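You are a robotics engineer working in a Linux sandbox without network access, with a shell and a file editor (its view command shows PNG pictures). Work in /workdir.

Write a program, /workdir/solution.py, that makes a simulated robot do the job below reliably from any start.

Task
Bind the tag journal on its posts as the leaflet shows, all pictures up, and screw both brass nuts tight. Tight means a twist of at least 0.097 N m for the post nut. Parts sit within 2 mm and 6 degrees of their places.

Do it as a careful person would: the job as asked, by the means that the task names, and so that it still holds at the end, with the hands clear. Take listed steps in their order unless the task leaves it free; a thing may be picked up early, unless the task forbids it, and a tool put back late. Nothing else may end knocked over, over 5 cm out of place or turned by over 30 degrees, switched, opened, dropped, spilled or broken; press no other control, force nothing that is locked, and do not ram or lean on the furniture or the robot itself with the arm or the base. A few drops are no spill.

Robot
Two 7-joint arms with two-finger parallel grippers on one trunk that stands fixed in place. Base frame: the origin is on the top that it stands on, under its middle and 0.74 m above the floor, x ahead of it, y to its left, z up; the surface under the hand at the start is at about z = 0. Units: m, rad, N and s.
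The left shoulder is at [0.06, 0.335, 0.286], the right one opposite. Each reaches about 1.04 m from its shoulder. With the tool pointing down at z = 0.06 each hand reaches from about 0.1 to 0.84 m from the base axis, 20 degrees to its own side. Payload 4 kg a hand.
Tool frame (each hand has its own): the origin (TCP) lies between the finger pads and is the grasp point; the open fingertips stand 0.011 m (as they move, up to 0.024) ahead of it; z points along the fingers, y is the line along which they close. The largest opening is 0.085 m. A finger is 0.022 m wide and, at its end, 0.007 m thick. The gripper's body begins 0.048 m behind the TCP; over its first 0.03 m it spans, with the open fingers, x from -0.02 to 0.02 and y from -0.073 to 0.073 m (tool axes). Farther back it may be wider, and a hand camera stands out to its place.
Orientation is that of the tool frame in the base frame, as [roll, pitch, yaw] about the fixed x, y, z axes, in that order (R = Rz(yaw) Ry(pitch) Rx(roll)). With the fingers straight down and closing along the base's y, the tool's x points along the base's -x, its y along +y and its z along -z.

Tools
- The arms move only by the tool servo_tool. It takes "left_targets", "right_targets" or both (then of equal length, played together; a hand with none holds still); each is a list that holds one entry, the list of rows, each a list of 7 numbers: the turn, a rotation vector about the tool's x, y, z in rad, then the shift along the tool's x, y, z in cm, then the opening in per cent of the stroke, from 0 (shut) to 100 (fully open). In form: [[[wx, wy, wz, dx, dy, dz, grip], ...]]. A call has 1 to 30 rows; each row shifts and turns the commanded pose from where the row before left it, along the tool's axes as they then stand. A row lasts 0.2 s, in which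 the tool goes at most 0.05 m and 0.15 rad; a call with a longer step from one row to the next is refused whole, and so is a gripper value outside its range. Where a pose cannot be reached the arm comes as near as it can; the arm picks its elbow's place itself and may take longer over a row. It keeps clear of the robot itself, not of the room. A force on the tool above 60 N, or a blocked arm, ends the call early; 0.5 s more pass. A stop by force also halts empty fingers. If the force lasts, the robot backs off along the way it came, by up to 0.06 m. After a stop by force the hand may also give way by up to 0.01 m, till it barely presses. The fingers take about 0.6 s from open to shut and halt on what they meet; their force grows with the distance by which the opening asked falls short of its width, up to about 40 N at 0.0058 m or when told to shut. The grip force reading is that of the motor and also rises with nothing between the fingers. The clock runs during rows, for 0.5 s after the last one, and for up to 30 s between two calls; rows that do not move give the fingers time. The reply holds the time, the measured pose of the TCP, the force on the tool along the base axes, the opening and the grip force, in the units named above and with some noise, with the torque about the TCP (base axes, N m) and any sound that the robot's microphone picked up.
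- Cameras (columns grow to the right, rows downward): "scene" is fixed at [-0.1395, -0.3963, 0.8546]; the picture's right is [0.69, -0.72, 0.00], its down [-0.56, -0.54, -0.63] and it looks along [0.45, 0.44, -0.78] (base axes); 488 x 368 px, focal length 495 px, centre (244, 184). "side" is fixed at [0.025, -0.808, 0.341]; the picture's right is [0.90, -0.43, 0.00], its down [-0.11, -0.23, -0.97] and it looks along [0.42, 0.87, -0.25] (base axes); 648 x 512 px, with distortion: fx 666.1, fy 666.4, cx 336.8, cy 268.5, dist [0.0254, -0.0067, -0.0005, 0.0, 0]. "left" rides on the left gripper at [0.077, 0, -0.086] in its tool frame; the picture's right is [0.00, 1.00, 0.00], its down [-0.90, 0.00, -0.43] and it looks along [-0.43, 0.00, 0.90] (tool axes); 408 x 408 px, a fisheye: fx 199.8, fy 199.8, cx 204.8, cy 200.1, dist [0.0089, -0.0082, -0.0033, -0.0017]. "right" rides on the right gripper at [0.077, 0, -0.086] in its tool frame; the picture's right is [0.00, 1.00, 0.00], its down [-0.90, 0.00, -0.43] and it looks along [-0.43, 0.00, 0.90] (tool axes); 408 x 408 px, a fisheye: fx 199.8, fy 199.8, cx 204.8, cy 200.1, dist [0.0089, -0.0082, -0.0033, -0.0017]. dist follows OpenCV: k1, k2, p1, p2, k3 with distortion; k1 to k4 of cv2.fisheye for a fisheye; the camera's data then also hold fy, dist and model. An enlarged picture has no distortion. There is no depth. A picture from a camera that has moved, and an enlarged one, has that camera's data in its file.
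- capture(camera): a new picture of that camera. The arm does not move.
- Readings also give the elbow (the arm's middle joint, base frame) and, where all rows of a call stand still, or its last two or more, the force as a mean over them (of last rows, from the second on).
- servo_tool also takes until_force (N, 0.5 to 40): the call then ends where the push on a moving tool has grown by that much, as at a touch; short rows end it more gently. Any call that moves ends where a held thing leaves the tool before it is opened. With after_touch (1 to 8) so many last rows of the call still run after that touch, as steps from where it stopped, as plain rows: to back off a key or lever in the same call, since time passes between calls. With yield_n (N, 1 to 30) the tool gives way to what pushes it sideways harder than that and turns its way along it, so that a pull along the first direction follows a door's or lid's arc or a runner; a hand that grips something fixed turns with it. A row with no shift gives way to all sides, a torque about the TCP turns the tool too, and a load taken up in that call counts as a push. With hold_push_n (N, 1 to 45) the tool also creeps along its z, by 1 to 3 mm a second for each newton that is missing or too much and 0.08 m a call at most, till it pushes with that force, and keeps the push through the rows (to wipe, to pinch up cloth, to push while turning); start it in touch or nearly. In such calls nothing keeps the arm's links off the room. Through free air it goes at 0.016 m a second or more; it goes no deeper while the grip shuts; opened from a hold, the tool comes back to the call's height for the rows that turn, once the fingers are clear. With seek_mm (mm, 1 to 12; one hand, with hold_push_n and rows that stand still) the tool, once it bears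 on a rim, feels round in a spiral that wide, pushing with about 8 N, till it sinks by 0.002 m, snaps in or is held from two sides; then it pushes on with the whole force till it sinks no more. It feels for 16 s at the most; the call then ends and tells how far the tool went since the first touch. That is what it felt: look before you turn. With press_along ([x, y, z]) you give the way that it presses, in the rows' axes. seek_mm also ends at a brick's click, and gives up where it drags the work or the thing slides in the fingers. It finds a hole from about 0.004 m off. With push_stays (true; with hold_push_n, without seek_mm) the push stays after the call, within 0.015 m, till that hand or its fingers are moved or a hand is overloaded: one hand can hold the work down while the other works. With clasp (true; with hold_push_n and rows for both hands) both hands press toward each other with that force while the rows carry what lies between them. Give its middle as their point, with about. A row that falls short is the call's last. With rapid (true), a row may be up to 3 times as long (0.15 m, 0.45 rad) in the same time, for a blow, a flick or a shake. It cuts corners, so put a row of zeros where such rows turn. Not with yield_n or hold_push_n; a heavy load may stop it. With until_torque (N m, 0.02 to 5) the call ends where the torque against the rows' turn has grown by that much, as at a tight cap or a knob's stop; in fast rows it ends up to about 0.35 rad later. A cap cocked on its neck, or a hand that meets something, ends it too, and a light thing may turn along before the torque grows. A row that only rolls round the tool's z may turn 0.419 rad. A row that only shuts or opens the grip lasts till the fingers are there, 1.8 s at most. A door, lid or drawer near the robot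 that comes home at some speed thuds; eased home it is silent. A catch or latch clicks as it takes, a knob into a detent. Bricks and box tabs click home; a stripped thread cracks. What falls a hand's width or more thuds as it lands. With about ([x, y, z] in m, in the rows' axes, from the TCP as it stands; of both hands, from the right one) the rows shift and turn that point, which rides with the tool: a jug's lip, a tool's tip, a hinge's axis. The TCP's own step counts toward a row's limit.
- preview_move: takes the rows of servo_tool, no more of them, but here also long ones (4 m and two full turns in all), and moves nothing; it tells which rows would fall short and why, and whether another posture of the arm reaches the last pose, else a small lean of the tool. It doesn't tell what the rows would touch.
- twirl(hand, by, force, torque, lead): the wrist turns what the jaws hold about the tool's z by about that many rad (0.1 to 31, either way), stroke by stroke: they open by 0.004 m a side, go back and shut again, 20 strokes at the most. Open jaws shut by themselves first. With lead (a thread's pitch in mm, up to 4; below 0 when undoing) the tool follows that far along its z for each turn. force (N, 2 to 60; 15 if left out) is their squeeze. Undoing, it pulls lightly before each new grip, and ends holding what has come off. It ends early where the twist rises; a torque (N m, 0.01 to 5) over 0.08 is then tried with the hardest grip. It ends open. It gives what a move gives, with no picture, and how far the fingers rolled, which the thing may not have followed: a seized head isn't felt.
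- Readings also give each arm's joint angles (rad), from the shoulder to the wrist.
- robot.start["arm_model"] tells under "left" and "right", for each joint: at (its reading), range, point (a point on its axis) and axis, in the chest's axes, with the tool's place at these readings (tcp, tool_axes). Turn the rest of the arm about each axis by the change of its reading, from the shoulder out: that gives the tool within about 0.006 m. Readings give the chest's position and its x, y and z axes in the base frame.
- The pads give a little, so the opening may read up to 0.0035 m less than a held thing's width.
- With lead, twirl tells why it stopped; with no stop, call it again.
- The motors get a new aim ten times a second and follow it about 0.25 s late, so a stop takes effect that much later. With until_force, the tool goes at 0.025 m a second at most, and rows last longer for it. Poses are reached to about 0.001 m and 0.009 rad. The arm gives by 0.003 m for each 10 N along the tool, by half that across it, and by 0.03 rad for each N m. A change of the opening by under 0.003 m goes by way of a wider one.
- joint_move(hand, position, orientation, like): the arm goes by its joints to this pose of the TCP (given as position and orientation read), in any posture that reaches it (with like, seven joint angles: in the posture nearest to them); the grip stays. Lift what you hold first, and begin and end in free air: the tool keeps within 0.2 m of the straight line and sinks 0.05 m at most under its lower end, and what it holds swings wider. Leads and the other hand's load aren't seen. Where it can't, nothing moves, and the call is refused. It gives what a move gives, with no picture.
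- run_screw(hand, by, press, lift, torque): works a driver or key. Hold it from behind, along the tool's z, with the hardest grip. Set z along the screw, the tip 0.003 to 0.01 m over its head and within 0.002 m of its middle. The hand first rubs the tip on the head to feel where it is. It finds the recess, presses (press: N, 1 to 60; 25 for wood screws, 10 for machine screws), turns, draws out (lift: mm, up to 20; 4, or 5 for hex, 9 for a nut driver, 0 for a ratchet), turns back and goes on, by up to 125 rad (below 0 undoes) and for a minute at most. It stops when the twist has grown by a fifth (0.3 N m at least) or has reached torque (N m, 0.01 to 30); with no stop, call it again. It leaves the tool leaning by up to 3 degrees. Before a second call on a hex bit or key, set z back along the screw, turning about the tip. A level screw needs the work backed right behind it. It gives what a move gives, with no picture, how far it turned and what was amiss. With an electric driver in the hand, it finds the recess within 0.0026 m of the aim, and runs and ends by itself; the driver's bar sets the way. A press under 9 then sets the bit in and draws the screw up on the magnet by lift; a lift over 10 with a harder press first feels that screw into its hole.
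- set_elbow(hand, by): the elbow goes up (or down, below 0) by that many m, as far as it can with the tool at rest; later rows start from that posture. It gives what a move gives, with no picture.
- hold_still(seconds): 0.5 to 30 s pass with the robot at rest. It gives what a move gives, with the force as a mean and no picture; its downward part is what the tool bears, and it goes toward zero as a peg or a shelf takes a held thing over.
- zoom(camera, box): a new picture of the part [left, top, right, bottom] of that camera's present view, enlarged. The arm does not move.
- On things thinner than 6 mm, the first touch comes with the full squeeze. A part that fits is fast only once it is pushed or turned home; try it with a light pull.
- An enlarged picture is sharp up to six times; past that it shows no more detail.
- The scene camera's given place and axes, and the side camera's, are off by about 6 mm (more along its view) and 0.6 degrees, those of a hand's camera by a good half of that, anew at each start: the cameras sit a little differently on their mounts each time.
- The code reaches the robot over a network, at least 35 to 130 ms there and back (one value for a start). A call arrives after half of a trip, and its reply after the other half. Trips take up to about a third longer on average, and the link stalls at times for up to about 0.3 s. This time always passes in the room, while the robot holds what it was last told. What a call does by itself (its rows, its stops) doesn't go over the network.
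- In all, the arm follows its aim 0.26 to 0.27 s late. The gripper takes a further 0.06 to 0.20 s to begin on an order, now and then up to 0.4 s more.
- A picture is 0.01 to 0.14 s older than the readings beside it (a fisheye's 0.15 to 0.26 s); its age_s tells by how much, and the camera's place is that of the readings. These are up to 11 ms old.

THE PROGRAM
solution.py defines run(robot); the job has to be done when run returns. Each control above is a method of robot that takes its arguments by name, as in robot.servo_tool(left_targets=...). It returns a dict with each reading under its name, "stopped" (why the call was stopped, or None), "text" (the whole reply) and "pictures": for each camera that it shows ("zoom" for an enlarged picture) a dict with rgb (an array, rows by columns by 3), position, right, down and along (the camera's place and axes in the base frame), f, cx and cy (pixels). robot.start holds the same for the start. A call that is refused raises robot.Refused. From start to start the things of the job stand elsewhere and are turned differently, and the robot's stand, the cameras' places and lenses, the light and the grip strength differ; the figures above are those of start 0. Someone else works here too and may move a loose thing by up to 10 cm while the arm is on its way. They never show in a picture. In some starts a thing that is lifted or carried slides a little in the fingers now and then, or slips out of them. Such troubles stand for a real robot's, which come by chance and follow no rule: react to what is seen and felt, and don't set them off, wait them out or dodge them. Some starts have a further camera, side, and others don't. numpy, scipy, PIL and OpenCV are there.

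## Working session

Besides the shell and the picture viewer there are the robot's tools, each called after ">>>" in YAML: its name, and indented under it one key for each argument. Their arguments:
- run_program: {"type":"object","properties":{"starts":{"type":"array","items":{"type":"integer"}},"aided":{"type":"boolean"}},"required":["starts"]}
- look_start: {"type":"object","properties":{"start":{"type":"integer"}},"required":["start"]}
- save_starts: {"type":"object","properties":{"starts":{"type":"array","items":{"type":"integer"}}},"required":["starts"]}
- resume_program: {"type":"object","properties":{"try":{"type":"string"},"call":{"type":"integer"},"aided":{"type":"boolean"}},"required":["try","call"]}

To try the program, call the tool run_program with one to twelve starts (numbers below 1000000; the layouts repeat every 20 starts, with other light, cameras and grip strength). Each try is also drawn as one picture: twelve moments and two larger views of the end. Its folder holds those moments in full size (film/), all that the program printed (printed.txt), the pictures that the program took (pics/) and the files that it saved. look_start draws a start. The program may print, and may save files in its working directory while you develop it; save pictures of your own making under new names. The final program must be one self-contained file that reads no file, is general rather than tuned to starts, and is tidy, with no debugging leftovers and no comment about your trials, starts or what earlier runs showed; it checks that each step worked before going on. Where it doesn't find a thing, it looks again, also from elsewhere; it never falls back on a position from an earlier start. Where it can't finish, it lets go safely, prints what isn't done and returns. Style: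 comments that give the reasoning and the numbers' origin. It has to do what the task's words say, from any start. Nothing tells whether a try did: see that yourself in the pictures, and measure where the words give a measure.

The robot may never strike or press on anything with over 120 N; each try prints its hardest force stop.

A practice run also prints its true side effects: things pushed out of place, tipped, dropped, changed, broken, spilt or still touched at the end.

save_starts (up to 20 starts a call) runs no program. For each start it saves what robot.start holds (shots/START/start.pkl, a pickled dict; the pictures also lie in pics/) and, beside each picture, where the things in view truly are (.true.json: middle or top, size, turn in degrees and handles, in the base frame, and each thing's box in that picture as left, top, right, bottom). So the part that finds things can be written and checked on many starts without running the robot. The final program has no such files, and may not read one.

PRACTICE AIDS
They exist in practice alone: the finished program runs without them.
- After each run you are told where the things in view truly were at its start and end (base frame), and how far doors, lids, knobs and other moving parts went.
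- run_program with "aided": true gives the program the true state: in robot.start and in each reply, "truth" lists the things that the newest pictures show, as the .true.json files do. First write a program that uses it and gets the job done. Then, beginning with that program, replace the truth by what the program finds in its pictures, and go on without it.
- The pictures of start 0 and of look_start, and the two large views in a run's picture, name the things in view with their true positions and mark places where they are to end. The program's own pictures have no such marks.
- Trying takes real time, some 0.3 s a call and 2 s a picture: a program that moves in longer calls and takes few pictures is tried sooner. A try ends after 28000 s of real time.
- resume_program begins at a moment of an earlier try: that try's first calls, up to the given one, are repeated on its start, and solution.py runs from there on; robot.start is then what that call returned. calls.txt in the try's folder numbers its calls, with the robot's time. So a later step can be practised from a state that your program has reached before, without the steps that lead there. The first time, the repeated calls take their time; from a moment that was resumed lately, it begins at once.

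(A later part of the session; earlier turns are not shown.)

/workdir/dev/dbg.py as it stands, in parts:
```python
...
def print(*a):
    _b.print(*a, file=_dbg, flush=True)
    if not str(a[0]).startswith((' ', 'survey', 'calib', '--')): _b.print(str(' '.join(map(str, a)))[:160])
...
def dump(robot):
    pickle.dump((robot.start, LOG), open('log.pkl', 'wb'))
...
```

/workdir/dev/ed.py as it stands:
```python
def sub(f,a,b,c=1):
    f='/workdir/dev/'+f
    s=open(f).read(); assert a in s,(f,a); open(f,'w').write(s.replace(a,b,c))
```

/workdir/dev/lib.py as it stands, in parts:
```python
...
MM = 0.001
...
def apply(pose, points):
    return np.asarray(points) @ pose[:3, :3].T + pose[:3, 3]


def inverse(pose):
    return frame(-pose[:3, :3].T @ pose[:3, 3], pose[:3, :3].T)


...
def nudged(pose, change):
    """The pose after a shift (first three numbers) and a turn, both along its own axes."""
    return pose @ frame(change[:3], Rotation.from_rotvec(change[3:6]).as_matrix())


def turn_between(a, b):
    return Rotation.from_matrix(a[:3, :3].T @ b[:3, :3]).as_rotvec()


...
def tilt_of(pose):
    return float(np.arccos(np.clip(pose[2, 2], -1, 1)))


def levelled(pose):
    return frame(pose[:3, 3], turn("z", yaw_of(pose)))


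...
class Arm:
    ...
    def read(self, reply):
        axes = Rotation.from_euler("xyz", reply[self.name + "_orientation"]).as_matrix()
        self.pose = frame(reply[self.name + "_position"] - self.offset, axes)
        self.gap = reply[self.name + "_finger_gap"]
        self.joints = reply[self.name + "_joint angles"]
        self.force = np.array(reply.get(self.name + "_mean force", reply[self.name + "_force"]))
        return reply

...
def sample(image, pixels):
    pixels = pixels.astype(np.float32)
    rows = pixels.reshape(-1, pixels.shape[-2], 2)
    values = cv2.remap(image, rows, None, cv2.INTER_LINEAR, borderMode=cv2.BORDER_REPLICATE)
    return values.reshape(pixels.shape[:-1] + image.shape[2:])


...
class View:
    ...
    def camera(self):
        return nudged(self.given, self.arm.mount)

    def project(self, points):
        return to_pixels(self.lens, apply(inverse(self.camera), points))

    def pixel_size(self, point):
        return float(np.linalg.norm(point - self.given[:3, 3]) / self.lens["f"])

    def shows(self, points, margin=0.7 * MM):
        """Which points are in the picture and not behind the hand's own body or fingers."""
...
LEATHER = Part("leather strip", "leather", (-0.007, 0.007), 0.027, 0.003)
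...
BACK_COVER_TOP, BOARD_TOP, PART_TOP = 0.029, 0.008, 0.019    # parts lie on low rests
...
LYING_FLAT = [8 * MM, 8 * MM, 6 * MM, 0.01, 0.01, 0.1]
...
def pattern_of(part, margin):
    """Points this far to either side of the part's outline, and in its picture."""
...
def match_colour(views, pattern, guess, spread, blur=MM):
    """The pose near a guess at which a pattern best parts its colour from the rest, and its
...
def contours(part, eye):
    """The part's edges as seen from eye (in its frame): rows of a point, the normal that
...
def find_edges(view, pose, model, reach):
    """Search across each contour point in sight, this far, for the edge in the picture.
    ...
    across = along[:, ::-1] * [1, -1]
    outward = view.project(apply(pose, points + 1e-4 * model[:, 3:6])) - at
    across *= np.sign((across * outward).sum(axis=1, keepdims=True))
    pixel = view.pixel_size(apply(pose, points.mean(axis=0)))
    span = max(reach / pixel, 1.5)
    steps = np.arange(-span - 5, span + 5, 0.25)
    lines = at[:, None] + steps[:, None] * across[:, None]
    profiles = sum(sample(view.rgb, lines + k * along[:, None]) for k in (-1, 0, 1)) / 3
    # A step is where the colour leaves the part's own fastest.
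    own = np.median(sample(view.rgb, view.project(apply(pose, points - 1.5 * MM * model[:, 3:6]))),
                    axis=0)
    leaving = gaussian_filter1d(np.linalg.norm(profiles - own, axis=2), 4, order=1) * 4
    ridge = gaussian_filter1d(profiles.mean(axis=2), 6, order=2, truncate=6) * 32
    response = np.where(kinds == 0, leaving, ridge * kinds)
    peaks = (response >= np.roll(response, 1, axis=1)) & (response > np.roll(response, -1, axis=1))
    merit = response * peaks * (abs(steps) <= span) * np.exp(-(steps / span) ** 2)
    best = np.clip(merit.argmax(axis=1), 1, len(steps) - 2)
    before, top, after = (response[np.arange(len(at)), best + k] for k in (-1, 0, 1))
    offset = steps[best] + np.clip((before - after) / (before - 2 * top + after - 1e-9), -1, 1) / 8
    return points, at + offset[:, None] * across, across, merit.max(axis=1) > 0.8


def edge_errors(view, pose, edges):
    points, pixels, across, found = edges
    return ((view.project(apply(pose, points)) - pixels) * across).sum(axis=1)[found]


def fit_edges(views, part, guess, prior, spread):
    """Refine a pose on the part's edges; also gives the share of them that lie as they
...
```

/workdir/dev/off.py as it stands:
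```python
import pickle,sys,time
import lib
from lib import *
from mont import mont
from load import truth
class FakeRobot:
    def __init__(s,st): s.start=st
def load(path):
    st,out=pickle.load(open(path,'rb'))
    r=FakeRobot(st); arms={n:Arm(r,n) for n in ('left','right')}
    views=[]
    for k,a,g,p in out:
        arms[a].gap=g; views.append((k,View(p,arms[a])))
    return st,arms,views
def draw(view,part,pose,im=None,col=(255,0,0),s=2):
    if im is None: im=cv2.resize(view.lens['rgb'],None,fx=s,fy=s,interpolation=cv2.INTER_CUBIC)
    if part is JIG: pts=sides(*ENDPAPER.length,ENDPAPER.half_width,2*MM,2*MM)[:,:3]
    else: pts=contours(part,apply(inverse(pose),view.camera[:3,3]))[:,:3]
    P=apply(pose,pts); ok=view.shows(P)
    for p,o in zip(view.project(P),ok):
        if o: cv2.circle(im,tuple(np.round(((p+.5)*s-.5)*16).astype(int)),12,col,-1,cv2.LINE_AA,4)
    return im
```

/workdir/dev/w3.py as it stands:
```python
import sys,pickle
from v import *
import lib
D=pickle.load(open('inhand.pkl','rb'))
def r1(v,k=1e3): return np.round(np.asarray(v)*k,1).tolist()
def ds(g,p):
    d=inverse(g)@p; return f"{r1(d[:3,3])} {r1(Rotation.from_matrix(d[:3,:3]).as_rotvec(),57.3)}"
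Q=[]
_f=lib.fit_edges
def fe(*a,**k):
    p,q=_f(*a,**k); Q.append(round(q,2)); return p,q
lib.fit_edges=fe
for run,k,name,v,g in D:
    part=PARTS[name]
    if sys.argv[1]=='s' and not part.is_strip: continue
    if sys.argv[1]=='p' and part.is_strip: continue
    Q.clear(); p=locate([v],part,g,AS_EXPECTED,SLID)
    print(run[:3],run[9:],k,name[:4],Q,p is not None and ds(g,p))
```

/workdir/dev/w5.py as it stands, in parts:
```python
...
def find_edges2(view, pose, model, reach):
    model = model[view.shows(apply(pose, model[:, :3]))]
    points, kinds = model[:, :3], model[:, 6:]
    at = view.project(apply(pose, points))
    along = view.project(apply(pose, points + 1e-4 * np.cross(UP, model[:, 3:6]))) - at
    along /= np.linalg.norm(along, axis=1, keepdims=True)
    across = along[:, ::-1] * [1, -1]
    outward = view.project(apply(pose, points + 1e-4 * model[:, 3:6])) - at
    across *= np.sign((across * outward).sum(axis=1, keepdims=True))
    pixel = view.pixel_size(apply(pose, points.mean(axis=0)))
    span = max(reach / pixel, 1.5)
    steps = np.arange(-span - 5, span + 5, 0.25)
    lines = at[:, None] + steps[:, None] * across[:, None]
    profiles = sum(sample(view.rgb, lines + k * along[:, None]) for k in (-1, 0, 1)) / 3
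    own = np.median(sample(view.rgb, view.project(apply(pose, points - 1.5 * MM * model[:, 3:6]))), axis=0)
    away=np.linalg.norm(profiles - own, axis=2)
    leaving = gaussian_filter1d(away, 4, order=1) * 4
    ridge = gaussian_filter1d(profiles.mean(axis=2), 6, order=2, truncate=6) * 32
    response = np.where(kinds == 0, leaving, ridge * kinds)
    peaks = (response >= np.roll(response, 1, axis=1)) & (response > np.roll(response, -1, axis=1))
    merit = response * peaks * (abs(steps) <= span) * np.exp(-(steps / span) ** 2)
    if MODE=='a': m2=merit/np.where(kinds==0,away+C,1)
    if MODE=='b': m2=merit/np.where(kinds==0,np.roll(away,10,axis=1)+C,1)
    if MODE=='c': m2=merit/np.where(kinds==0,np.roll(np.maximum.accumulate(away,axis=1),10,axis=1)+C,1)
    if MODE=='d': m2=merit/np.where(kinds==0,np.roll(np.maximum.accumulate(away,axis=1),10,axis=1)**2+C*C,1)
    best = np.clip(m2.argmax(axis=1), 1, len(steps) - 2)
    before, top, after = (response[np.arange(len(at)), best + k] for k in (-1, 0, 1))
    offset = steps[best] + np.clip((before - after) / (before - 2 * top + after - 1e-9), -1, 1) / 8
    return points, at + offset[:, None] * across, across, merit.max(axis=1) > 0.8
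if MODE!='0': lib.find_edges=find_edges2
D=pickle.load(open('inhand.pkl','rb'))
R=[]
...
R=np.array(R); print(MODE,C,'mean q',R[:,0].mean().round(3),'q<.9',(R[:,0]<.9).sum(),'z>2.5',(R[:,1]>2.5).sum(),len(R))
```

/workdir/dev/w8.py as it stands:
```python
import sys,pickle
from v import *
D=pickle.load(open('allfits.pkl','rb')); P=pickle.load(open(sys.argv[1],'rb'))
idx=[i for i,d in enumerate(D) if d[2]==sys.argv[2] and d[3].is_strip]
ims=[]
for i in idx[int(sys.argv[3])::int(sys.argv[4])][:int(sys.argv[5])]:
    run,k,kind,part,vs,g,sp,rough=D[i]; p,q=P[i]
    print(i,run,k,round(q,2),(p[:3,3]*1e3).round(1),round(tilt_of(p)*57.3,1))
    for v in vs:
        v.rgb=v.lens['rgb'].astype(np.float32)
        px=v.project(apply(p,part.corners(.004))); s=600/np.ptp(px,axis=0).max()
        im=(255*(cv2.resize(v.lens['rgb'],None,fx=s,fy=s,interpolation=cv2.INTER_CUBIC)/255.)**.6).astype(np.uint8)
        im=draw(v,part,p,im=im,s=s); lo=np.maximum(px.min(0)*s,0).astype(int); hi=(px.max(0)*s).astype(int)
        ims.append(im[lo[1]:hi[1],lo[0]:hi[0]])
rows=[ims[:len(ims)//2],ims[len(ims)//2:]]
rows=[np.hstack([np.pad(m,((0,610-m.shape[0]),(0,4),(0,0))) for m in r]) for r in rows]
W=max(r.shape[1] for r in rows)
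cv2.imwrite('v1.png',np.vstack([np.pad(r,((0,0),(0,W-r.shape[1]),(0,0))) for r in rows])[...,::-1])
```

View /workdir/dev/v1.png

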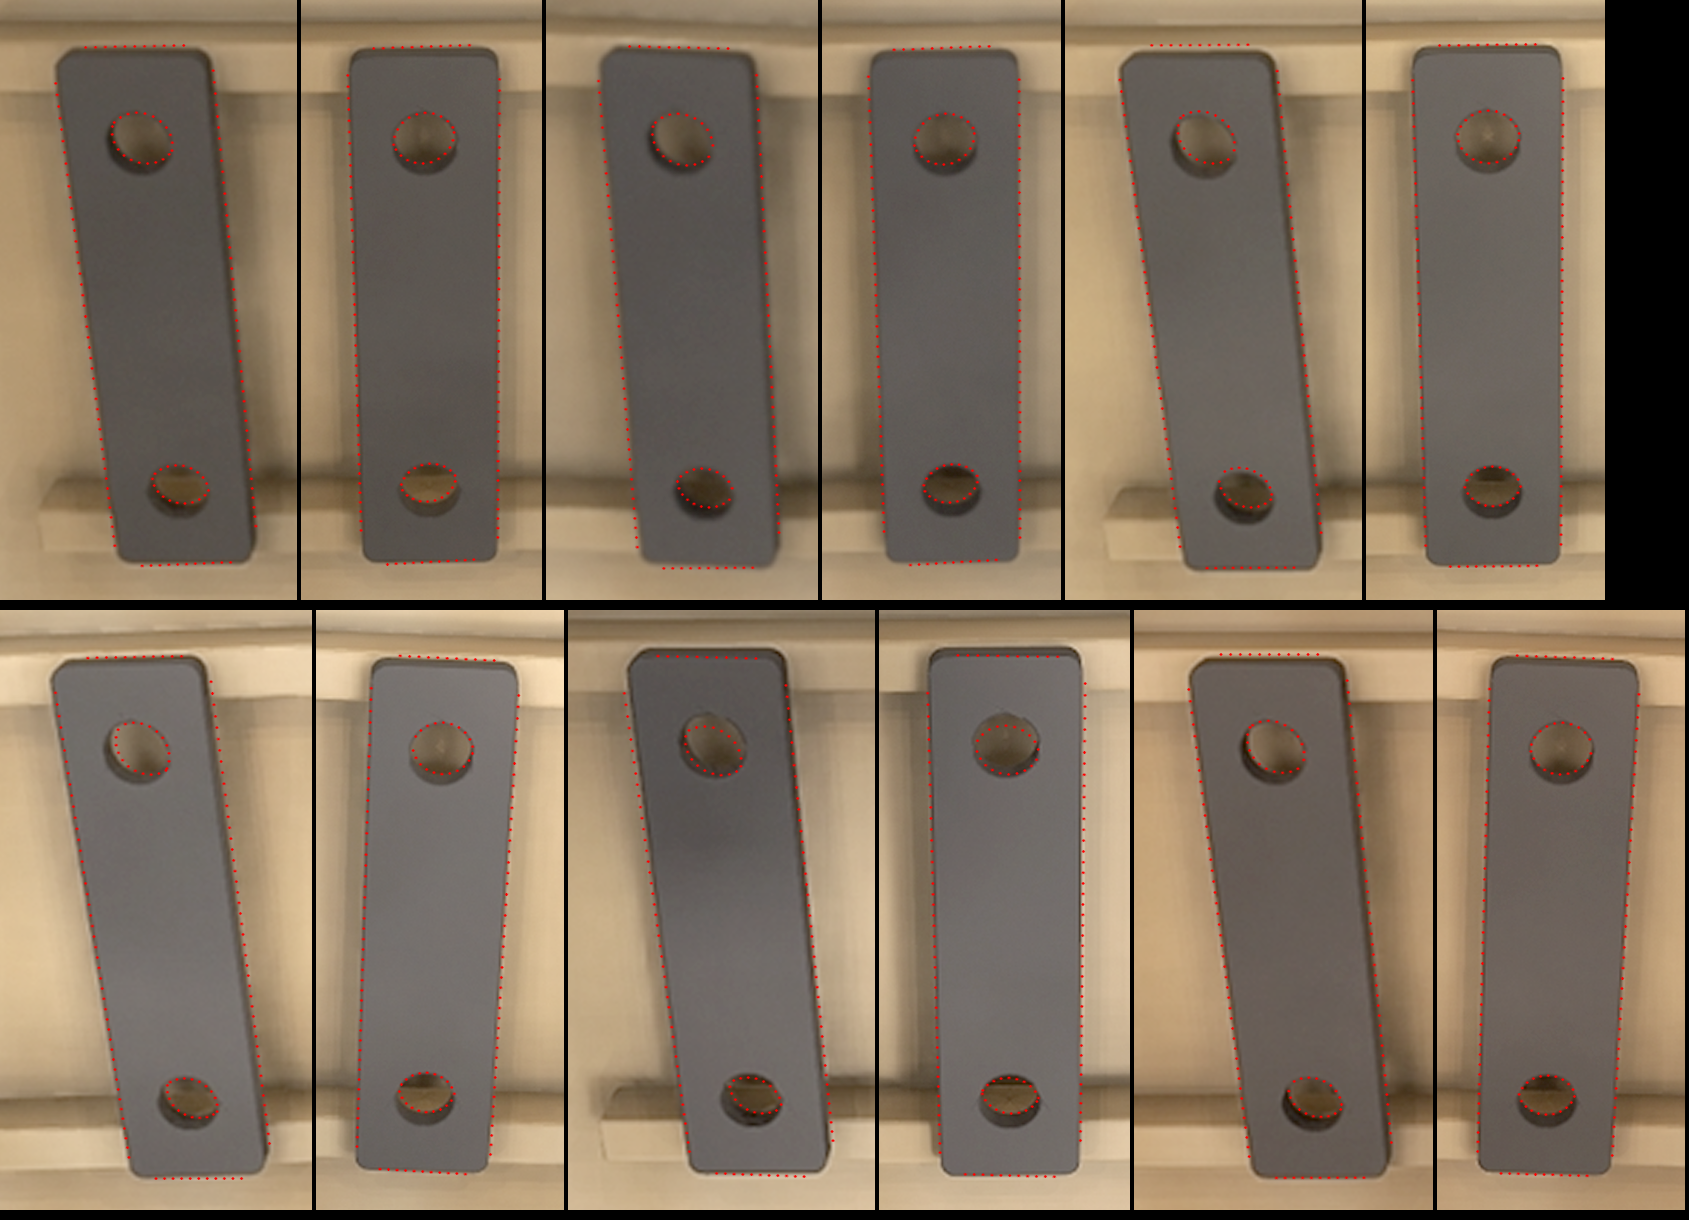

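```bash
cd /workdir/dev && cat > w9.py <<'E'
import sys,pickle
from v import *
import lib
src=open('w5.py').read().split("D=pickle")[0]
G=float(sys.argv[3]); SW=float(sys.argv[4])
src=src.replace("    before, top, after =","""    if G!=1:
        lin=lambda x:255*(x/255)**G
        r2=gaussian_filter1d(np.linalg.norm(lin(profiles)-lin(own),axis=2),4,order=1)*4
        near=abs(np.arange(len(steps))-best[:,None])<=8
        b2=np.clip((r2*near).argmax(axis=1),1,len(steps)-2)
        best=np.where(kinds[:,0]==0,b2,best); response=np.where(kinds==0,r2,response)
    before, top, after =""")
exec(src)
def fit(views, part, guess, prior, spread):
    pose = guess; swell=0
    pixels = [view.pixel_size(guess[:3, 3]) for view in views]
    for reach in (2.5 * MM, 1.5 * MM, 0.8 * MM, 0.5 * MM):
        edges = [lib.find_edges(view, pose, contours(part, apply(inverse(pose), view.camera[:3, 3])), reach) for view in views]
        def errors(change):
            trial = nudged(pose, change)
            drift = np.r_[apply(inverse(prior), trial[:3, 3]), turn_between(prior, trial)]
            return np.concatenate([edge_errors(view, trial, found)-change[6]*1000*(SW>0) for view, found in zip(views, edges)] + [drift / spread,[change[6]*1000/max(SW,.01)]])
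        change = least_squares(errors, np.zeros(7), loss="cauchy", x_scale=MM, f_scale=max(reach / max(pixels) / 4, 0.5), max_nfev=25).x
        pose = nudged(pose, change); swell=change[6]*1000*(SW>0)
    return pose, min((abs(edge_errors(view, pose, found)-swell) < max(0.25 * MM / pixel, 0.7)).sum() / len(found[0]) for view, found, pixel in zip(views, edges, pixels)), swell
D=pickle.load(open('allfits.pkl','rb')); R={}; P=[]
for run,k,kind,part,vs,g,sp,rough in D:
    if not part.is_strip: P.append(None); continue
    for v in vs: v.rgb=v.lens['rgb'].astype(np.float32)
    p,q,s=fit(vs,part,rough,g,sp); P.append((p,q))
    for v in vs: v.rgb=None
    R.setdefault((kind,'strip' if part.is_strip else 'page'),[]).append((q,p[2,3]*1e3 if kind[0]=='r' else (inverse(g)@p)[2,3]*1e3, tilt_of(p)*57.3,s))
pickle.dump(P,open(f'P_{MODE}{C}_{G}_{SW}.pkl','wb'))
for k in sorted(R):
    a=np.array(R[k]); print(k[0],MODE,C,G,SW,len(a),'q',np.percentile(a[:,0],[0,10,50]).round(2),'z',np.percentile(a[:,1],[0,10,50,90,100]).round(1),'tilt',np.percentile(a[:,2],[50,90,100]).round(1),'swell',np.percentile(a[:,3],[10,50,90]).round(2))
E
(python3 w9.py 15 d 1 1 > a.txt; python3 w9.py 15 d 2.2 1 >> a.txt) & (python3 w9.py 15 d 2.2 0 > b.txt; python3 w9.py 15 0 1 1 >> b.txt); wait; cat a.txt b.txt | sort -k1,1 -s
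```

```text
hand d 15.0 1.0 1.0 78 q [0.85 0.93 0.98] z [-10.9  -7.5  -1.    0.6   2.4] tilt [1.2 5.4 8.8] swell [-0.31 -0.16  0.02]
hand d 15.0 2.2 1.0 78 q [0.8  0.92 0.97] z [-10.1  -7.4  -0.7   1.3   3.6] tilt [1.2 5.1 7.6] swell [-0.33 -0.24 -0.05]
hand d 15.0 2.2 0.0 78 q [0.76 0.9  0.96] z [-9.4 -6.5 -0.2  1.6  3.1] tilt [1.  4.6 7.3] swell [0. 0. 0.]
hand 0 15.0 1.0 1.0 78 q [0.55 0.62 0.95] z [-10.4  -2.2   0.1   6.5   9.8] tilt [1.6 5.6 8.5] swell [-0.2  -0.04  0.2 ]
rest1 d 15.0 1.0 1.0 69 q [0.07 0.26 0.59] z [ 2.8 17.4 19.6 22.9 27.7] tilt [0.1 2.  5.2] swell [0.02 0.92 1.55]
rest1 d 15.0 2.2 1.0 69 q [0.05 0.12 0.66] z [ 5.3 18.  21.1 24.5 26.8] tilt [0.1 3.9 5.7] swell [-0.25  0.69  1.55]
rest1 d 15.0 2.2 0.0 69 q [0.11 0.62 0.71] z [ 6.5  8.6 13.  22.1 23.8] tilt [ 2.7  9.4 15.9] swell [0. 0. 0.]
rest1 0 15.0 1.0 1.0 69 q [0.08 0.26 0.73] z [ 2.8 18.2 21.3 25.9 27.9] tilt [0.3 3.8 5.5] swell [-0.2   0.61  1.53]
rest2 d 15.0 1.0 1.0 67 q [0.03 0.39 0.65] z [17.2 18.5 20.8 22.  22.5] tilt [1.2 3.3 6. ] swell [0.31 1.19 1.39]
rest2 d 15.0 2.2 1.0 67 q [0.11 0.38 0.59] z [16.8 18.  19.9 21.9 22.8] tilt [ 0.9  3.  10. ] swell [-0.37  0.83  1.27]
rest2 d 15.0 2.2 0.0 67 q [0.32 0.38 0.57] z [16.7 17.3 19.2 20.4 22.5] tilt [ 1.4  5.  26.2] swell [0. 0. 0.]
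rest2 0 15.0 1.0 1.0 67 q [0.27 0.49 0.63] z [16.4 17.9 20.  21.6 22.5] tilt [ 0.7  2.5 13. ] swell [-0.4   0.83  1.31]
stack d 15.0 1.0 1.0 53 q [0.68 0.74 0.81] z [-3.8 -2.7 -0.1  1.3  6.9] tilt [0.  1.3 5. ] swell [-0.04  0.63  1.01]
stack d 15.0 2.2 1.0 53 q [0.66 0.74 0.8 ] z [-3.7 -2.8 -0.   1.2  7. ] tilt [0.  0.5 5.4] swell [-0.01  0.59  0.93]
stack d 15.0 2.2 0.0 53 q [0.66 0.71 0.77] z [-4.  -3.2 -2.6 -1.2  6.2] tilt [ 0.   1.4 11.4] swell [0. 0. 0.]
stack 0 15.0 1.0 1.0 53 q [0.58 0.74 0.81] z [-3.6 -0.8  0.   2.8 14.2] tilt [0.  0.4 8.2] swell [-0.11  0.74  1.14]
```

```bash
cd /workdir/dev && cat > w10.py <<'E'
import sys,pickle
from v import *
import lib
sys.argv=[0,15,'0']; exec(open('w5.py').read().split("D=pickle")[0])
D=pickle.load(open('allfits.pkl','rb')); P=pickle.load(open('P_015.0.pkl','rb'))
R=[]
for (run,k,kind,part,vs,g,sp,rough),(p,q) in zip(D,P):
    if not part.is_strip or kind!='rest2' or q<.5: continue
    for vi,v in enumerate(vs):
        v.rgb=v.lens['rgb'].astype(np.float32)
        pose=levelled(p); 
        model=contours(part,apply(inverse(pose),v.camera[:3,3]))
        model=model[v.shows(apply(pose,model[:,:3]))]
        pts,pix,ac,found=find_edges(v,pose,model,.8*MM)
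        hole=(abs(model[:,0])<.0035)&(abs(model[:,1])<.023); side=~hole&(abs(model[:,3])>.9); end=~hole&~side
        foot=model[:,2]<0
        def err(x):
            q=pts+model[:,3:6]*(hole*x[3]+side*x[4]+end*x[5])[:,None]
            return (((v.project(apply(nudged(pose,[x[0],x[1],0,0,0,x[2]]),q))-pix)*ac).sum(1))[found]
        r=least_squares(err,np.zeros(6),loss='cauchy',f_scale=.4,x_scale=MM)
        R.append([part is LEATHER or part.colour=='leather',vi,pose[2,3]*1e3,*(r.x[3:]*1e3),(abs(r.fun)<.7).mean(),v.pixel_size(pose[:3,3])*1e3])
R=np.array(R)
for l in (0,1):
  for vi in (0,1):
    a=R[(R[:,0]==l)&(R[:,1]==vi)]; print(l,vi,len(a),'z hole side end q px'); print(np.percentile(a[:,2:],[10,50,90],axis=0).round(2))
E
python3 w10.py
```

```text
0 0 47 z hole side end q px
[[17.09 -0.32 -0.16 -0.14  0.76  0.28]
 [19.07 -0.06  0.11 -0.04  0.82  0.29]
 [20.12  0.04  0.18  0.11  0.86  0.3 ]]
0 1 47 z hole side end q px
[[ 1.709e+01 -1.600e-01 -1.600e-01 -9.000e-02  6.900e-01  1.700e-01]
 [ 1.907e+01 -7.000e-02  4.000e-02  3.000e-02  7.700e-01  1.700e-01]
 [ 2.012e+01 -1.000e-02  9.000e-02  1.700e-01  8.600e-01  1.700e-01]]
1 0 7 z hole side end q px
[[17.16 -0.37 -0.36 -0.37  0.85  0.29]
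 [19.39 -0.26 -0.3  -0.09  0.89  0.29]
 [20.47 -0.18 -0.21  0.06  0.92  0.3 ]]
1 1 7 z hole side end q px
[[ 1.716e+01 -3.500e-01 -1.200e-01 -4.600e-01  7.600e-01  1.700e-01]
 [ 1.939e+01 -8.000e-02 -9.000e-02 -5.000e-02  8.100e-01  1.700e-01]
 [ 2.047e+01 -4.000e-02 -2.000e-02  7.000e-02  8.900e-01  1.700e-01]]
```

```bash
cd /workdir/dev && cat > w11.py <<'E'
import sys,pickle
from v import *
D=pickle.load(open('allfits.pkl','rb')); P=pickle.load(open('P_015.0.pkl','rb'))
np.set_printoptions(linewidth=200)
for i in (23,105,213,338,448,532):
    run,k,kind,part,vs,g,sp,rough=D[i]; p,q=P[i]; v=vs[1]; v.rgb=v.lens['rgb'].astype(np.float32)
    print(i,round(q,2),round(tilt_of(p)*57.3,1),round(p[2,3]*1e3,1),'eye',(apply(inverse(p),v.camera[:3,3])*1e3).round())
    d=np.arange(-.9,.91,.15)*MM
    for s in (-1,1):
        pts=np.array([[[s*(.007+x),y,0] for x in d] for y in np.linspace(-.012,.012,20)])
        print('   ',s,sample(v.rgb,v.project(apply(p,pts))).mean(axis=(0,2)).round().astype(int))
E
python3 w11.py
```

```text
23 0.63 0.2 17.5 eye [ -2. -79. 181.]
    -1 [42 42 42 42 39 37 60 80 83 80 78 79 80]
    1 [41 41 42 41 36 35 46 61 66 65 64 64 64]
105 0.57 0.3 19.8 eye [ -2. -78. 184.]
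    -1 [47 47 46 45 43 47 63 77 82 82 81 80 80]
    1 [46 46 45 44 41 40 44 51 56 57 56 56 56]
213 0.46 0.5 17.6 eye [ -1. -73. 184.]
    -1 [ 56  56  57  56  47  55  80  97 102 101 101 102 102]
    1 [54 54 54 54 50 43 50 68 76 75 73 74 74]
338 0.62 1.1 19.4 eye [  7. -73. 188.]
    -1 [ 68  68  68  65  57  68 101 120 118 115 115 115 116]
    1 [64 64 64 64 64 55 51 64 81 84 82 82 82]
448 0.67 0.4 20.0 eye [  2. -84. 186.]
    -1 [ 63  63  65  63  52  55 115 148 140 133 133 132 132]
    1 [60 60 61 61 52 42 48 58 60 58 57 58 58]
532 0.55 0.1 19.2 eye [  5. -74. 184.]
    -1 [53 53 54 53 46 45 65 86 89 86 85 85 86]
    1 [52 52 53 52 43 42 60 80 82 79 78 79 79]
```

```bash
cd /workdir/dev && cat > w12.py <<'E'
import sys,pickle
from v import *
import lib
src=open('w5.py').read().split("D=pickle")[0]
S=float(sys.argv[3]); GM=int(sys.argv[4]); ALL=len(sys.argv)>5
src=src.replace("""    away=np.linalg.norm(profiles - own, axis=2)
    leaving = gaussian_filter1d(away, 4, order=1) * 4
""","""    away=np.linalg.norm(gaussian_filter1d(profiles,S,axis=1) - own, axis=2)
    leaving = np.gradient(away,axis=1)*4
    if GM: leaving=np.linalg.norm(gaussian_filter1d(profiles,S,axis=1,order=1),axis=2)*4*(leaving>0)
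""").replace("    if MODE=='a'","    m2=merit\n    if MODE=='a'").replace("if MODE!='0': lib","lib")
exec(src)
D=pickle.load(open('allfits.pkl','rb')); R={}; P=[]
for run,k,kind,part,vs,g,sp,rough in D:
    if not part.is_strip and not ALL: P.append(None); continue
    for v in vs: v.rgb=v.lens['rgb'].astype(np.float32)
    p,q=lib.fit_edges(vs,part,rough,g,sp); P.append((p,q))
    for v in vs: v.rgb=None
    R.setdefault((kind,'strip' if part.is_strip else 'page'),[]).append((q,p[2,3]*1e3 if kind[0]=='r' else (inverse(g)@p)[2,3]*1e3, tilt_of(p)*57.3))
pickle.dump(P,open(f'P_{MODE}{C}_{S}_{GM}.pkl','wb'))
for k in sorted(R):
    a=np.array(R[k]); print(k[0]+k[1],MODE,C,S,GM,len(a),'q',np.percentile(a[:,0],[0,10,50]).round(2),'z',np.percentile(a[:,1],[0,10,50,90,100]).round(1),'tilt',np.percentile(a[:,2],[50,90,100]).round(1))
E
(for a in "15 0 4 0" "15 d 4 0" "15 d 6 0" "10 a 5 0"; do python3 w12.py $a; done > a.txt) & (for a in "15 0 4 1" "15 d 4 1" "15 d 6 1" "10 a 5 1"; do python3 w12.py $a; done > b.txt); wait; cat a.txt b.txt | sort -k1,1 -s
```

```text
handstrip 0 15.0 4.0 0 78 q [0.54 0.65 0.91] z [-8.1 -2.8  0.5  7.   9.4] tilt [1.4 6.1 7.6]
handstrip d 15.0 4.0 0 78 q [0.65 0.91 0.98] z [-9.7 -6.2 -0.7  0.9  8. ] tilt [1.2 4.7 7.5]
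handstrip d 15.0 6.0 0 78 q [0.55 0.81 0.97] z [-9.8 -5.3 -0.4  1.8  8. ] tilt [1.2 3.9 7.5]
handstrip a 10.0 5.0 0 78 q [0.6  0.8  0.98] z [-9.7 -3.9 -0.4  1.7  4.9] tilt [1.  4.  7.5]
handstrip 0 15.0 4.0 1 78 q [0.57 0.65 0.91] z [-4.9 -1.4  0.4  7.4  9.2] tilt [1.9 5.8 7.6]
handstrip d 15.0 4.0 1 78 q [0.66 0.93 0.98] z [-9.7 -5.6 -0.6  1.2  8. ] tilt [1.  4.7 7.5]
handstrip d 15.0 6.0 1 78 q [0.59 0.78 0.98] z [-9.7 -4.4 -0.4  1.8  7.9] tilt [1.1 3.8 7.5]
handstrip a 10.0 5.0 1 78 q [0.59 0.74 0.96] z [-9.7 -2.5  0.1  4.   8.6] tilt [1.3 4.2 7.5]
rest1strip 0 15.0 4.0 0 69 q [0.34 0.72 0.77] z [ 5.1  8.3 19.8 21.9 23.1] tilt [ 2.1  9.  31.9]
rest1strip d 15.0 4.0 0 69 q [0.34 0.71 0.77] z [ 0.9  7.9 11.7 21.4 22.3] tilt [ 5.4  9.6 24.4]
rest1strip d 15.0 6.0 0 69 q [0.17 0.7  0.76] z [ 4.5  7.5 19.4 22.7 23.7] tilt [ 2.8 10.4 11.4]
rest1strip a 10.0 5.0 0 69 q [0.18 0.72 0.76] z [ 5.   7.9 20.1 22.2 23.3] tilt [ 2.4  9.6 10.7]
rest1strip 0 15.0 4.0 1 69 q [0.39 0.73 0.8 ] z [ 4.1 10.2 19.2 21.  31.2] tilt [ 1.   7.4 10.7]
rest1strip d 15.0 4.0 1 69 q [0.37 0.72 0.79] z [ 4.1  7.8 17.3 20.  31.5] tilt [ 1.1  9.7 13.2]
rest1strip d 15.0 6.0 1 69 q [0.34 0.7  0.79] z [ 3.7  8.1 19.2 21.  22. ] tilt [ 1.6  9.4 10.5]
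rest1strip a 10.0 5.0 1 69 q [0.37 0.72 0.79] z [ 3.9 10.2 19.5 21.3 31.1] tilt [ 1.2  7.3 11.1]
rest2strip 0 15.0 4.0 0 67 q [0.41 0.53 0.63] z [16.4 17.3 18.9 20.2 20.8] tilt [0.4 1.6 4.9]
rest2strip d 15.0 4.0 0 67 q [0.37 0.45 0.64] z [16.4 17.3 19.  20.2 20.8] tilt [ 0.8  4.5 26.2]
rest2strip d 15.0 6.0 0 67 q [0.35 0.48 0.57] z [16.5 17.4 19.1 20.4 20.7] tilt [0.6 4.8 7.2]
rest2strip a 10.0 5.0 0 67 q [0.39 0.5  0.62] z [16.4 17.4 19.  20.2 20.7] tilt [0.4 1.5 5.5]
rest2strip 0 15.0 4.0 1 67 q [0.45 0.58 0.74] z [16.3 17.2 18.9 20.1 21.1] tilt [0.3 1.4 4.5]
rest2strip d 15.0 4.0 1 67 q [0.38 0.52 0.74] z [16.3 17.2 18.9 20.1 21.1] tilt [0.5 3.7 5.3]
rest2strip d 15.0 6.0 1 67 q [0.47 0.55 0.73] z [16.4 17.2 19.  20.2 21.1] tilt [0.5 4.1 8.4]
rest2strip a 10.0 5.0 1 67 q [0.48 0.55 0.74] z [16.3 17.2 18.9 20.1 21.1] tilt [0.4 1.2 3.7]
stackstrip 0 15.0 4.0 0 53 q [0.53 0.7  0.81] z [-3.3 -3.  -2.   0.1  8.2] tilt [0.  2.4 6.9]
stackstrip d 15.0 4.0 0 53 q [0.56 0.72 0.79] z [-4.4 -3.4 -2.7 -0.2  6.1] tilt [0.  1.9 4.2]
stackstrip d 15.0 6.0 0 53 q [0.58 0.69 0.74] z [-4.  -3.4 -2.7 -0.3  6. ] tilt [0.  2.1 9.7]
stackstrip a 10.0 5.0 0 53 q [0.64 0.71 0.77] z [-4.4 -3.2 -2.2 -0.3  6. ] tilt [0.  2.2 9.4]
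stackstrip 0 15.0 4.0 1 53 q [0.62 0.78 0.84] z [-3.4 -2.8 -1.9  3.  16.6] tilt [ 1.4  2.5 11.9]
stackstrip d 15.0 4.0 1 53 q [0.68 0.76 0.82] z [-4.  -3.4 -2.6 -0.2  7.3] tilt [0.1 2.2 6. ]
stackstrip d 15.0 6.0 1 53 q [0.64 0.73 0.8 ] z [-3.6 -3.2 -2.3 -0.3  7.4] tilt [0.1 1.9 6. ]
stackstrip a 10.0 5.0 1 53 q [0.68 0.77 0.82] z [-3.4 -2.9 -1.8  0.3  7.3] tilt [0.9 2.5 6.1]
```

```bash
cd /workdir/dev && cp -r src src_bak_030 && cat > e1.py <<'E'
from ed import sub
sub('src/d_shape.py','''    # A step is where the colour leaves the part's own fastest.
    own = np.median(sample(view.rgb, view.project(apply(pose, points - 1.5 * MM * model[:, 3:6]))),
                    axis=0)
    leaving = gaussian_filter1d(np.linalg.norm(profiles - own, axis=2), 4, order=1) * 4
    ridge = gaussian_filter1d(profiles.mean(axis=2), 6, order=2, truncate=6) * 32
    response = np.where(kinds == 0, leaving, ridge * kinds)
    peaks = (response >= np.roll(response, 1, axis=1)) & (response > np.roll(response, -1, axis=1))
    merit = response * peaks * (abs(steps) <= span) * np.exp(-(steps / span) ** 2)
    best = np.clip(merit.argmax(axis=1), 1, len(steps) - 2)
''','''    # A step is where the colour changes fastest as it leaves the part's own.
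    own = sample(view.rgb, view.project(apply(pose, points - 1.5 * MM * model[:, 3:6])))
    away = np.linalg.norm(gaussian_filter1d(profiles, 4, axis=1) - np.median(own, axis=0), axis=2)
    slope = np.linalg.norm(gaussian_filter1d(profiles, 4, axis=1, order=1), axis=2) * 4
    ridge = gaussian_filter1d(profiles.mean(axis=2), 6, order=2, truncate=6) * 32
    response = np.where(kinds == 0, slope, ridge * kinds)
    peaks = (response >= np.roll(response, 1, axis=1)) & (response > np.roll(response, -1, axis=1))
    peaks &= (kinds != 0) | (np.gradient(away, axis=1) > 0)
    merit = response * peaks * (abs(steps) <= span) * np.exp(-(steps / span) ** 2)
    # The rim of a top face is the first step on the way out, though the things behind it may
    # have stronger ones: a step counts less if the colour had already changed by 15 levels.
    changed = np.roll(np.maximum.accumulate(away, axis=1), 10, axis=1) / 15
    rim = (kinds == 0) & (points[:, 2:] == 0)
    best = np.clip((merit / (1 + rim * changed ** 2)).argmax(axis=1), 1, len(steps) - 2)
''')
sub('src/d_shape.py','''        def errors(change):
            trial = nudged(pose, change)
            drift = np.r_[apply(inverse(prior), trial[:3, 3]), turn_between(prior, trial)]
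            return np.concatenate([edge_errors(view, trial, found) for view, found in zip(views, edges)]
                                  + [drift / spread])

        change = least_squares(errors, np.zeros(6), loss="cauchy", x_scale=MM,
                               f_scale=max(reach / max(pixels) / 4, 0.5), max_nfev=25).x
        pose = nudged(pose, change)
''','''        scale = max(reach / max(pixels) / 4, 0.5)

        def errors(change):
            trial = nudged(pose, change)
            off = np.concatenate([edge_errors(view, trial, found) for view, found in zip(views, edges)])
            drift = np.r_[apply(inverse(prior), trial[:3, 3]), turn_between(prior, trial)]
            # Edges far off are likely false and count little (Cauchy's loss).
            return np.r_[np.sign(off) * scale * np.sqrt(np.log1p((off / scale) ** 2)), drift / spread]

        pose = nudged(pose, least_squares(errors, np.zeros(6), x_scale=MM, max_nfev=25).x)
''')
E
python3 e1.py && python3 build.py dbg.py && cat > w13.py <<'E'
import sys,pickle
from v import *
import lib
D=pickle.load(open('allfits.pkl','rb')); R={}; P=[]
want=sys.argv[1]
for run,k,kind,part,vs,g,sp,rough in D:
    if ('s' if part.is_strip else 'p')!=want: P.append(None); continue
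    for v in vs: v.rgb=v.lens['rgb'].astype(np.float32)
    if kind=='rest2':
        g=levelled(g); g[2,3]=PART_TOP; sp=np.array(LYING_FLAT); sp[4]=.005 if part.is_strip else sp[4]
        if len(sys.argv)>2: rough,_=match_colour(vs,pattern_of(part,2*MM),g,sp)
    p,q=lib.fit_edges(vs,part,rough,g,sp); P.append((p,q))
    for v in vs: v.rgb=None; v.shares=None
    R.setdefault((kind,'strip' if part.is_strip else 'page'),[]).append((q,p[2,3]*1e3 if kind[0]=='r' else (inverse(g)@p)[2,3]*1e3, tilt_of(p)*57.3))
pickle.dump(P,open(f'P_new{want}.pkl','wb'))
for k in sorted(R):
    a=np.array(R[k]); print(k[0]+k[1],len(a),'q',np.percentile(a[:,0],[0,10,50]).round(2),'z',np.percentile(a[:,1],[0,10,50,90,100]).round(1),'tilt',np.percentile(a[:,2],[50,90,100]).round(1))
E
python3 w13.py s 1 > a.txt & python3 w13.py p > b.txt; wait; cat a.txt b.txt; python3 w3.py s | awk '$1=="030"' | sed 's/np.float64//g'
```

```text
handstrip 78 q [0.69 0.88 0.97] z [-8.  -5.  -0.7  1.1  7.4] tilt [0.8 3.1 5.8]
rest1strip 69 q [0.3  0.58 0.71] z [ 4.9 12.7 18.8 19.9 20.5] tilt [0.2 0.3 0.7]
rest2strip 67 q [0.39 0.51 0.64] z [16.4 17.1 19.  20.  20.9] tilt [0.2 0.6 1.4]
stackstrip 53 q [0.6  0.66 0.79] z [-2.  -1.6 -0.7 -0.3  0.9] tilt [0.  0.3 0.4]
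handpage 55 q [0.77 0.82 0.93] z [-1.1 -0.6  0.2  0.7  1. ] tilt [0.4 0.9 4.4]
rest1page 60 q [0.3  0.92 0.99] z [17.  18.1 19.4 20.6 21.4] tilt [0.1 0.2 1.9]
rest2page 58 q [0.56 0.8  0.95] z [16.9 18.  19.2 20.6 21.3] tilt [0.2 0.3 0.6]
stackpage 203 q [0.68 0.86 0.97] z [-0.9 -0.6 -0.3  0.1  0.4] tilt [0.  0.1 0.6]
030 0 33 spac [(0.97)] [-0.0, -0.0, 0.5] [-1.3, 0.1, 0.2]
030 0 46 spac [(0.98)] [-0.1, 0.9, -1.0] [1.0, 0.0, 0.1]
030 0 60 spac [(0.94)] [0.0, 0.9, -0.4] [0.6, -0.0, -0.3]
030 0 89 spac [(0.97)] [0.2, 0.8, -1.3] [0.5, 0.1, -0.4]
030 0 104 leat [(0.99)] [-0.3, -0.4, 0.4] [2.7, -0.0, 0.2]
030 15 35 spac [(0.96)] [0.0, -1.0, 0.7] [-0.4, 0.0, -0.1]
030 15 49 spac [(1.0)] [-0.1, 0.8, -0.8] [0.7, -0.0, -0.3]
030 15 63 spac [(0.96)] [-0.5, 0.4, -0.8] [0.1, -0.0, -0.0]
030 15 76 spac [(1.0)] [-0.6, -0.6, -0.8] [0.3, -0.0, -0.2]
030 15 90 leat [(0.99)] [-0.2, -0.2, -1.2] [2.7, 0.0, -0.1]
030 19 32 spac [(0.96)] [0.0, -0.3, 1.0] [-0.3, -0.0, -0.2]
030 19 46 spac [(0.97)] [0.3, -0.6, -0.1] [-0.2, -0.1, 0.0]
030 19 73 spac [(0.97)] [0.2, 1.6, -1.6] [1.1, -0.0, -0.1]
030 19 87 spac [(0.97)] [0.6, 0.8, 1.6] [-0.6, 0.1, 0.0]
030 19 102 leat [(0.99)] [0.3, 0.5, -0.4] [0.2, 0.3, 0.1]
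030 22 33 spac [(0.97)] [0.1, -0.3, -0.1] [-0.2, 0.0, -0.1]
030 22 49 spac [(1.0)] [0.2, 0.6, -0.8] [0.0, -0.0, -0.2]
030 22 61 spac [(1.0)] [0.0, 0.9, -1.9] [1.4, -0.1, -0.2]
030 22 75 spac [(0.93)] [-0.2, -1.1, 1.5] [-1.0, 0.0, 0.1]
030 22 89 leat [(1.0)] [-0.2, -0.7, 0.7] [2.0, -0.0, -0.0]
030 24 35 spac [(0.92)] [0.0, 0.8, 2.6] [-1.3, -0.0, -0.1]
030 24 55 spac [(0.99)] [0.1, 0.9, -0.2] [-0.3, 0.0, 0.2]
030 24 69 spac [(1.0)] [-0.0, 0.9, -1.3] [0.4, -0.1, -0.2]
030 24 84 spac [(1.0)] [-0.3, 0.5, -1.1] [0.6, -0.0, -0.2]
030 24 98 spac [(1.0)] [-0.3, 1.3, -1.1] [1.4, -0.0, -0.2]
030 24 112 leat [(1.0)] [0.2, -0.7, -0.7] [2.4, -0.1, 0.3]
030 28 35 spac [(0.96)] [0.4, 0.9, -0.5] [0.2, 0.1, 0.1]
030 28 55 spac [(0.96)] [0.3, 0.4, -0.6] [0.4, 0.1, 0.1]
030 28 75 spac [(0.92)] [0.2, 1.3, 1.2] [0.0, 0.0, -0.0]
030 28 96 spac [(0.93)] [0.2, 0.5, -0.6] [-0.1, 0.0, -0.1]
030 28 113 spac [(0.98)] [0.0, 0.1, 0.8] [-0.5, -0.0, -0.1]
030 28 126 spac [(0.97)] [0.0, 1.4, -0.3] [0.9, -0.1, -0.1]
030 28 147 spac [(0.72)] [0.8, -5.1, 7.4] [-3.4, -0.1, 0.2]
030 28 163 spac [(0.98)] [-0.2, 0.5, -1.2] [0.3, -0.1, -0.1]
030 28 184 spac [(0.99)] [0.3, 0.9, -0.7] [0.4, -0.0, -0.1]
030 28 201 leat [(0.87)] [-0.1, 1.0, -1.0] [-0.1, -0.3, -0.3]
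030 31 43 spac [(0.97)] [-1.0, 0.2, -0.6] [0.2, -0.1, 0.1]
030 31 55 spac [(0.98)] [-0.9, 0.2, -1.1] [0.3, -0.1, 0.1]
030 31 85 spac [(0.95)] [-1.1, 0.1, 1.2] [-1.0, -0.0, 0.3]
030 31 100 spac [(0.74)] [-0.8, -4.8, 6.4] [-5.1, 0.0, 1.6]
030 31 116 leat [(1.0)] [-1.2, 0.9, -0.8] [-0.6, -0.0, 0.4]
030 34 32 spac [(0.94)] [-0.6, -0.3, 0.7] [-1.4, -0.0, 0.1]
030 34 46 spac [(0.94)] [-0.4, 0.6, -0.5] [0.8, 0.0, 0.3]
030 34 63 spac [(0.94)] [-0.5, -0.2, 0.7] [-0.5, 0.0, 0.2]
030 34 77 spac [(0.96)] [-0.6, -0.6, -1.1] [0.8, -0.0, -0.0]
030 34 107 leat [(0.99)] [-0.2, 0.5, -0.8] [0.4, -0.0, 0.1]
```

```bash
cd /workdir/dev && sed -n 139,150p ../runs/030_start0/debug.txt | cut -c1-200; sed -n 116,127p ../runs/030_start31/debug.txt | cut -c1-200; python3 - <<'E'
import pickle,numpy as np
from v import *
D=pickle.load(open('allfits.pkl','rb')); P=pickle.load(open('P_news.pkl','rb')); P2=pickle.load(open('P_newp.pkl','rb'))
for i,(d,a,b) in enumerate(zip(D,P,P2)):
    p,q=a or b
    if d[2][0]=='r' and (q<.53 or (d[2]=='rest1' and p[2,3]<.015)): print(i,d[0],d[1],d[2],d[3].name,round(q,2),(p[:3,3]*1e3).round(1),d[4][0].arm.name)
E
```

```text
  fit#68+1 left orange q=0.92 [294.2, 39.1, 53.0] rpy [0.0, 0.0, -89.8] | d [-0.1, 0.1, -0.5] rpy [0.0, 0.0, 0.3]
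-- spacer strip False 421.4
  fit#69 spacer strip NO COLOUR at [382.3, 412.4, 19.0] rpy [0.0, 0.0, 90.0]
  fit#70 spacer strip NO COLOUR at [278.3, 410.4, 19.0] rpy [0.0, 0.0, 90.0]
  fit#71 spacer strip NO COLOUR at [428.3, 414.4, 19.0] rpy [0.0, 0.0, 90.0]
Trouble (step 9, the spacer strip): the spacer strip was not found
survey (1,) leaflet [501.3, 37.4, -0.0] rpy [0.0, 0.0, -0.6]
-- spacer strip True 623.2
  fit#82 spacer strip NO COLOUR at [292.8, 39.2, 57.6] rpy [0.0, 0.0, -89.5]
  fit#83+1 right orange q=0.94 [292.9, 39.3, 53.9] rpy [0.0, -0.0, -89.5] | d [-0.1, 0.2, -0.7] rpy [0.0, -0.0, -0.0]
  fit#84+1 left spacer q=0.73 [264.2, -290.9, 8.9] rpy [9.7, 0.2, 87.0] | d [-1.8, 4.8, -10.1] rpy [9.7, 0.2, -3.0]
  fit#85+2 left spacer q=0.55 [267.7, -288.0, 18.4] rpy [0.4, -1.8, 89.8] | d [3.1, -1.7, 9.9] rpy [-9.3, -1.5, 3.1]
-- spacer strip False 212.3
  fit#66 spacer strip NO COLOUR at [345.9, 535.7, 19.0] rpy [0.0, 0.0, 90.0]
  fit#67 spacer strip NO COLOUR at [383.9, 535.7, 19.0] rpy [0.0, 0.0, 90.0]
Trouble (step 7, the spacer strip): the spacer strip was not found
    left [] stop=None at [314.2, 569.9, 247.8] aim-err [-0.5, -0.1, -2.2] goal [314.7, 570.0, 250.0] F [-0.24  0.02 -0.09] gap 0.0852
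    right [] stop=None at [315.0, -368.3, 247.9] aim-err [0.3, 1.7, -2.1] goal [314.7, -370.0, 250.0] F [0.11 0.16 0.06] gap 0.0851
survey (1,) leaflet [448.9, 126.9, -0.0] rpy [0.0, 0.0, 4.0]
-- spacer strip True 504.9
    right [] stop=None at [245.9, 167.1, 119.8] aim-err [0.9, -3.1, 1.8] goal [245.1, 170.2, 118.0] F [0.04 0.22 0.14] gap 0.0851
  fit#78 spacer strip NO COLOUR at [245.3, 190.2, 50.2] rpy [0.0, 0.0, -90.6]
  fit#79+1 right blue p q=0.98 [245.6, 190.1, 46.6] rpy [0.0, -0.0, -90.6] | d [0.1, 0.3, -0.6] rpy [0.0, -0.0, 0.0]
    right [] stop=None at [380.3, -478.9, 337.7] aim-err [0.3, 1.1, -2.3] goal [380.0, -480.0, 340.0] F [ 0.09 -0.09  0.08] gap 0.0851
42 020_start1 79 rest1 leather strip 0.64 [ 223.1 -245.3    4.9] left
44 020_start1 84 rest1 leather strip 0.57 [ 208.3 -250.    12.7] left
45 020_start1 86 rest2 leather strip 0.39 [ 220.4 -251.1   17.5] left
82 020_start19 74 rest1 spacer strip 0.3 [361.4 566.3  16.7] left
96 020_start3 21 rest1 pink page block 0.3 [220.3 419.2  21.4] right
97 020_start3 23 rest1 pink page block 0.39 [220.5 401.2  19. ] left
131 020_start3 68 rest1 spacer strip 0.36 [348.7 621.6  12.7] left
144 020_start3 109 rest2 leather strip 0.53 [ 209.7 -140.9   20.9] right
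185 030_start0 85 rest2 spacer strip 0.51 [ 267.6 -288.    18. ] left
195 030_start0 99 rest1 leather strip 0.76 [ 262.6 -331.6   12.3] right
368 030_start22 85 rest2 leather strip 0.46 [ 226.6 -284.5   17.7] left
383 030_start24 31 rest2 spacer strip 0.53 [ 267.6 -313.2   17.2] left
494 030_start28 158 rest1 spacer strip 0.67 [ 264.5 -310.6    6.3] left
495 030_start28 159 rest2 spacer strip 0.47 [ 270.3 -306.4   18.6] left
499 030_start28 179 rest1 spacer strip 0.66 [ 266.1 -311.3    6.2] left
500 030_start28 180 rest2 spacer strip 0.51 [ 271.9 -307.1   18.4] left
528 030_start31 29 rest2 spacer strip 0.39 [ 220.6 -156.7   18.5] left
530 030_start31 34 rest2 spacer strip 0.45 [ 220.6 -110.6   19. ] left
553 030_start31 80 rest1 spacer strip 0.73 [ 215.9 -153.5    8.8] left
563 030_start31 95 rest1 spacer strip 0.7 [ 215.9 -107.7    9. ] left
575 030_start31 112 rest2 leather strip 0.47 [ 220.8 -202.7   19.5] left
```

```bash
cd /workdir/dev && cat o19.py | head -30; sed -e 's/^idx=.*/idx=list(map(int,sys.argv[2:]))/; s/^for i in idx\[.*/for i in idx:/' w8.py > w14.py; python3 w14.py P_news.pkl 45 368 528 530 495 575
```

```text
from v import *
from nuttruth import NUTS
def bench_of(run):
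    st,L=log(run); b=Bench(FakeRobot(st))
    for arm in b.arms:
        e=[e for e in L if e['kind']=='calib' and e['arm']==arm.name][-1]; arm.mount=e['mount']; arm.jig=e['pose']
        if arm.jig[1,0]>0: arm.jig=arm.jig@frame(2*JIG.middle,turn('z',np.pi))
        arm.lane=(.2,apply(arm.jig,JIG.middle)[0]+.12)
    b.jig=b.arms[0].jig; b.views=[e['view'] for e in L if e['kind']=='tile'][-10:]
    for v in b.views: v.arm.lane=b.arms[0].lane
    b.find_leaflet(); return b,L
if __name__=='__main__':
    b,L=bench_of('027_start15')
    print(b.jig[:3,3], yaw_of(b.jig))
    g=np.array([.160,-.345,.019])
    for o in nut_grips(b,g,b.arms)[:8]: print(round(o[0],2),o[1].name,round(o[2],2),o[3],b.clearance(raised(at_nut(g,o[2],o[3])),NUT_GAP))
45 020_start1 86 0.39 [ 220.4 -251.1   17.5] 0.2
368 030_start22 85 0.46 [ 226.6 -284.5   17.7] 0.1
528 030_start31 29 0.39 [ 220.6 -156.7   18.5] 0.2
530 030_start31 34 0.45 [ 220.6 -110.6   19. ] 0.1
495 030_start28 159 0.47 [ 270.3 -306.4   18.6] 0.1
575 030_start31 112 0.47 [ 220.8 -202.7   19.5] 0.1
```

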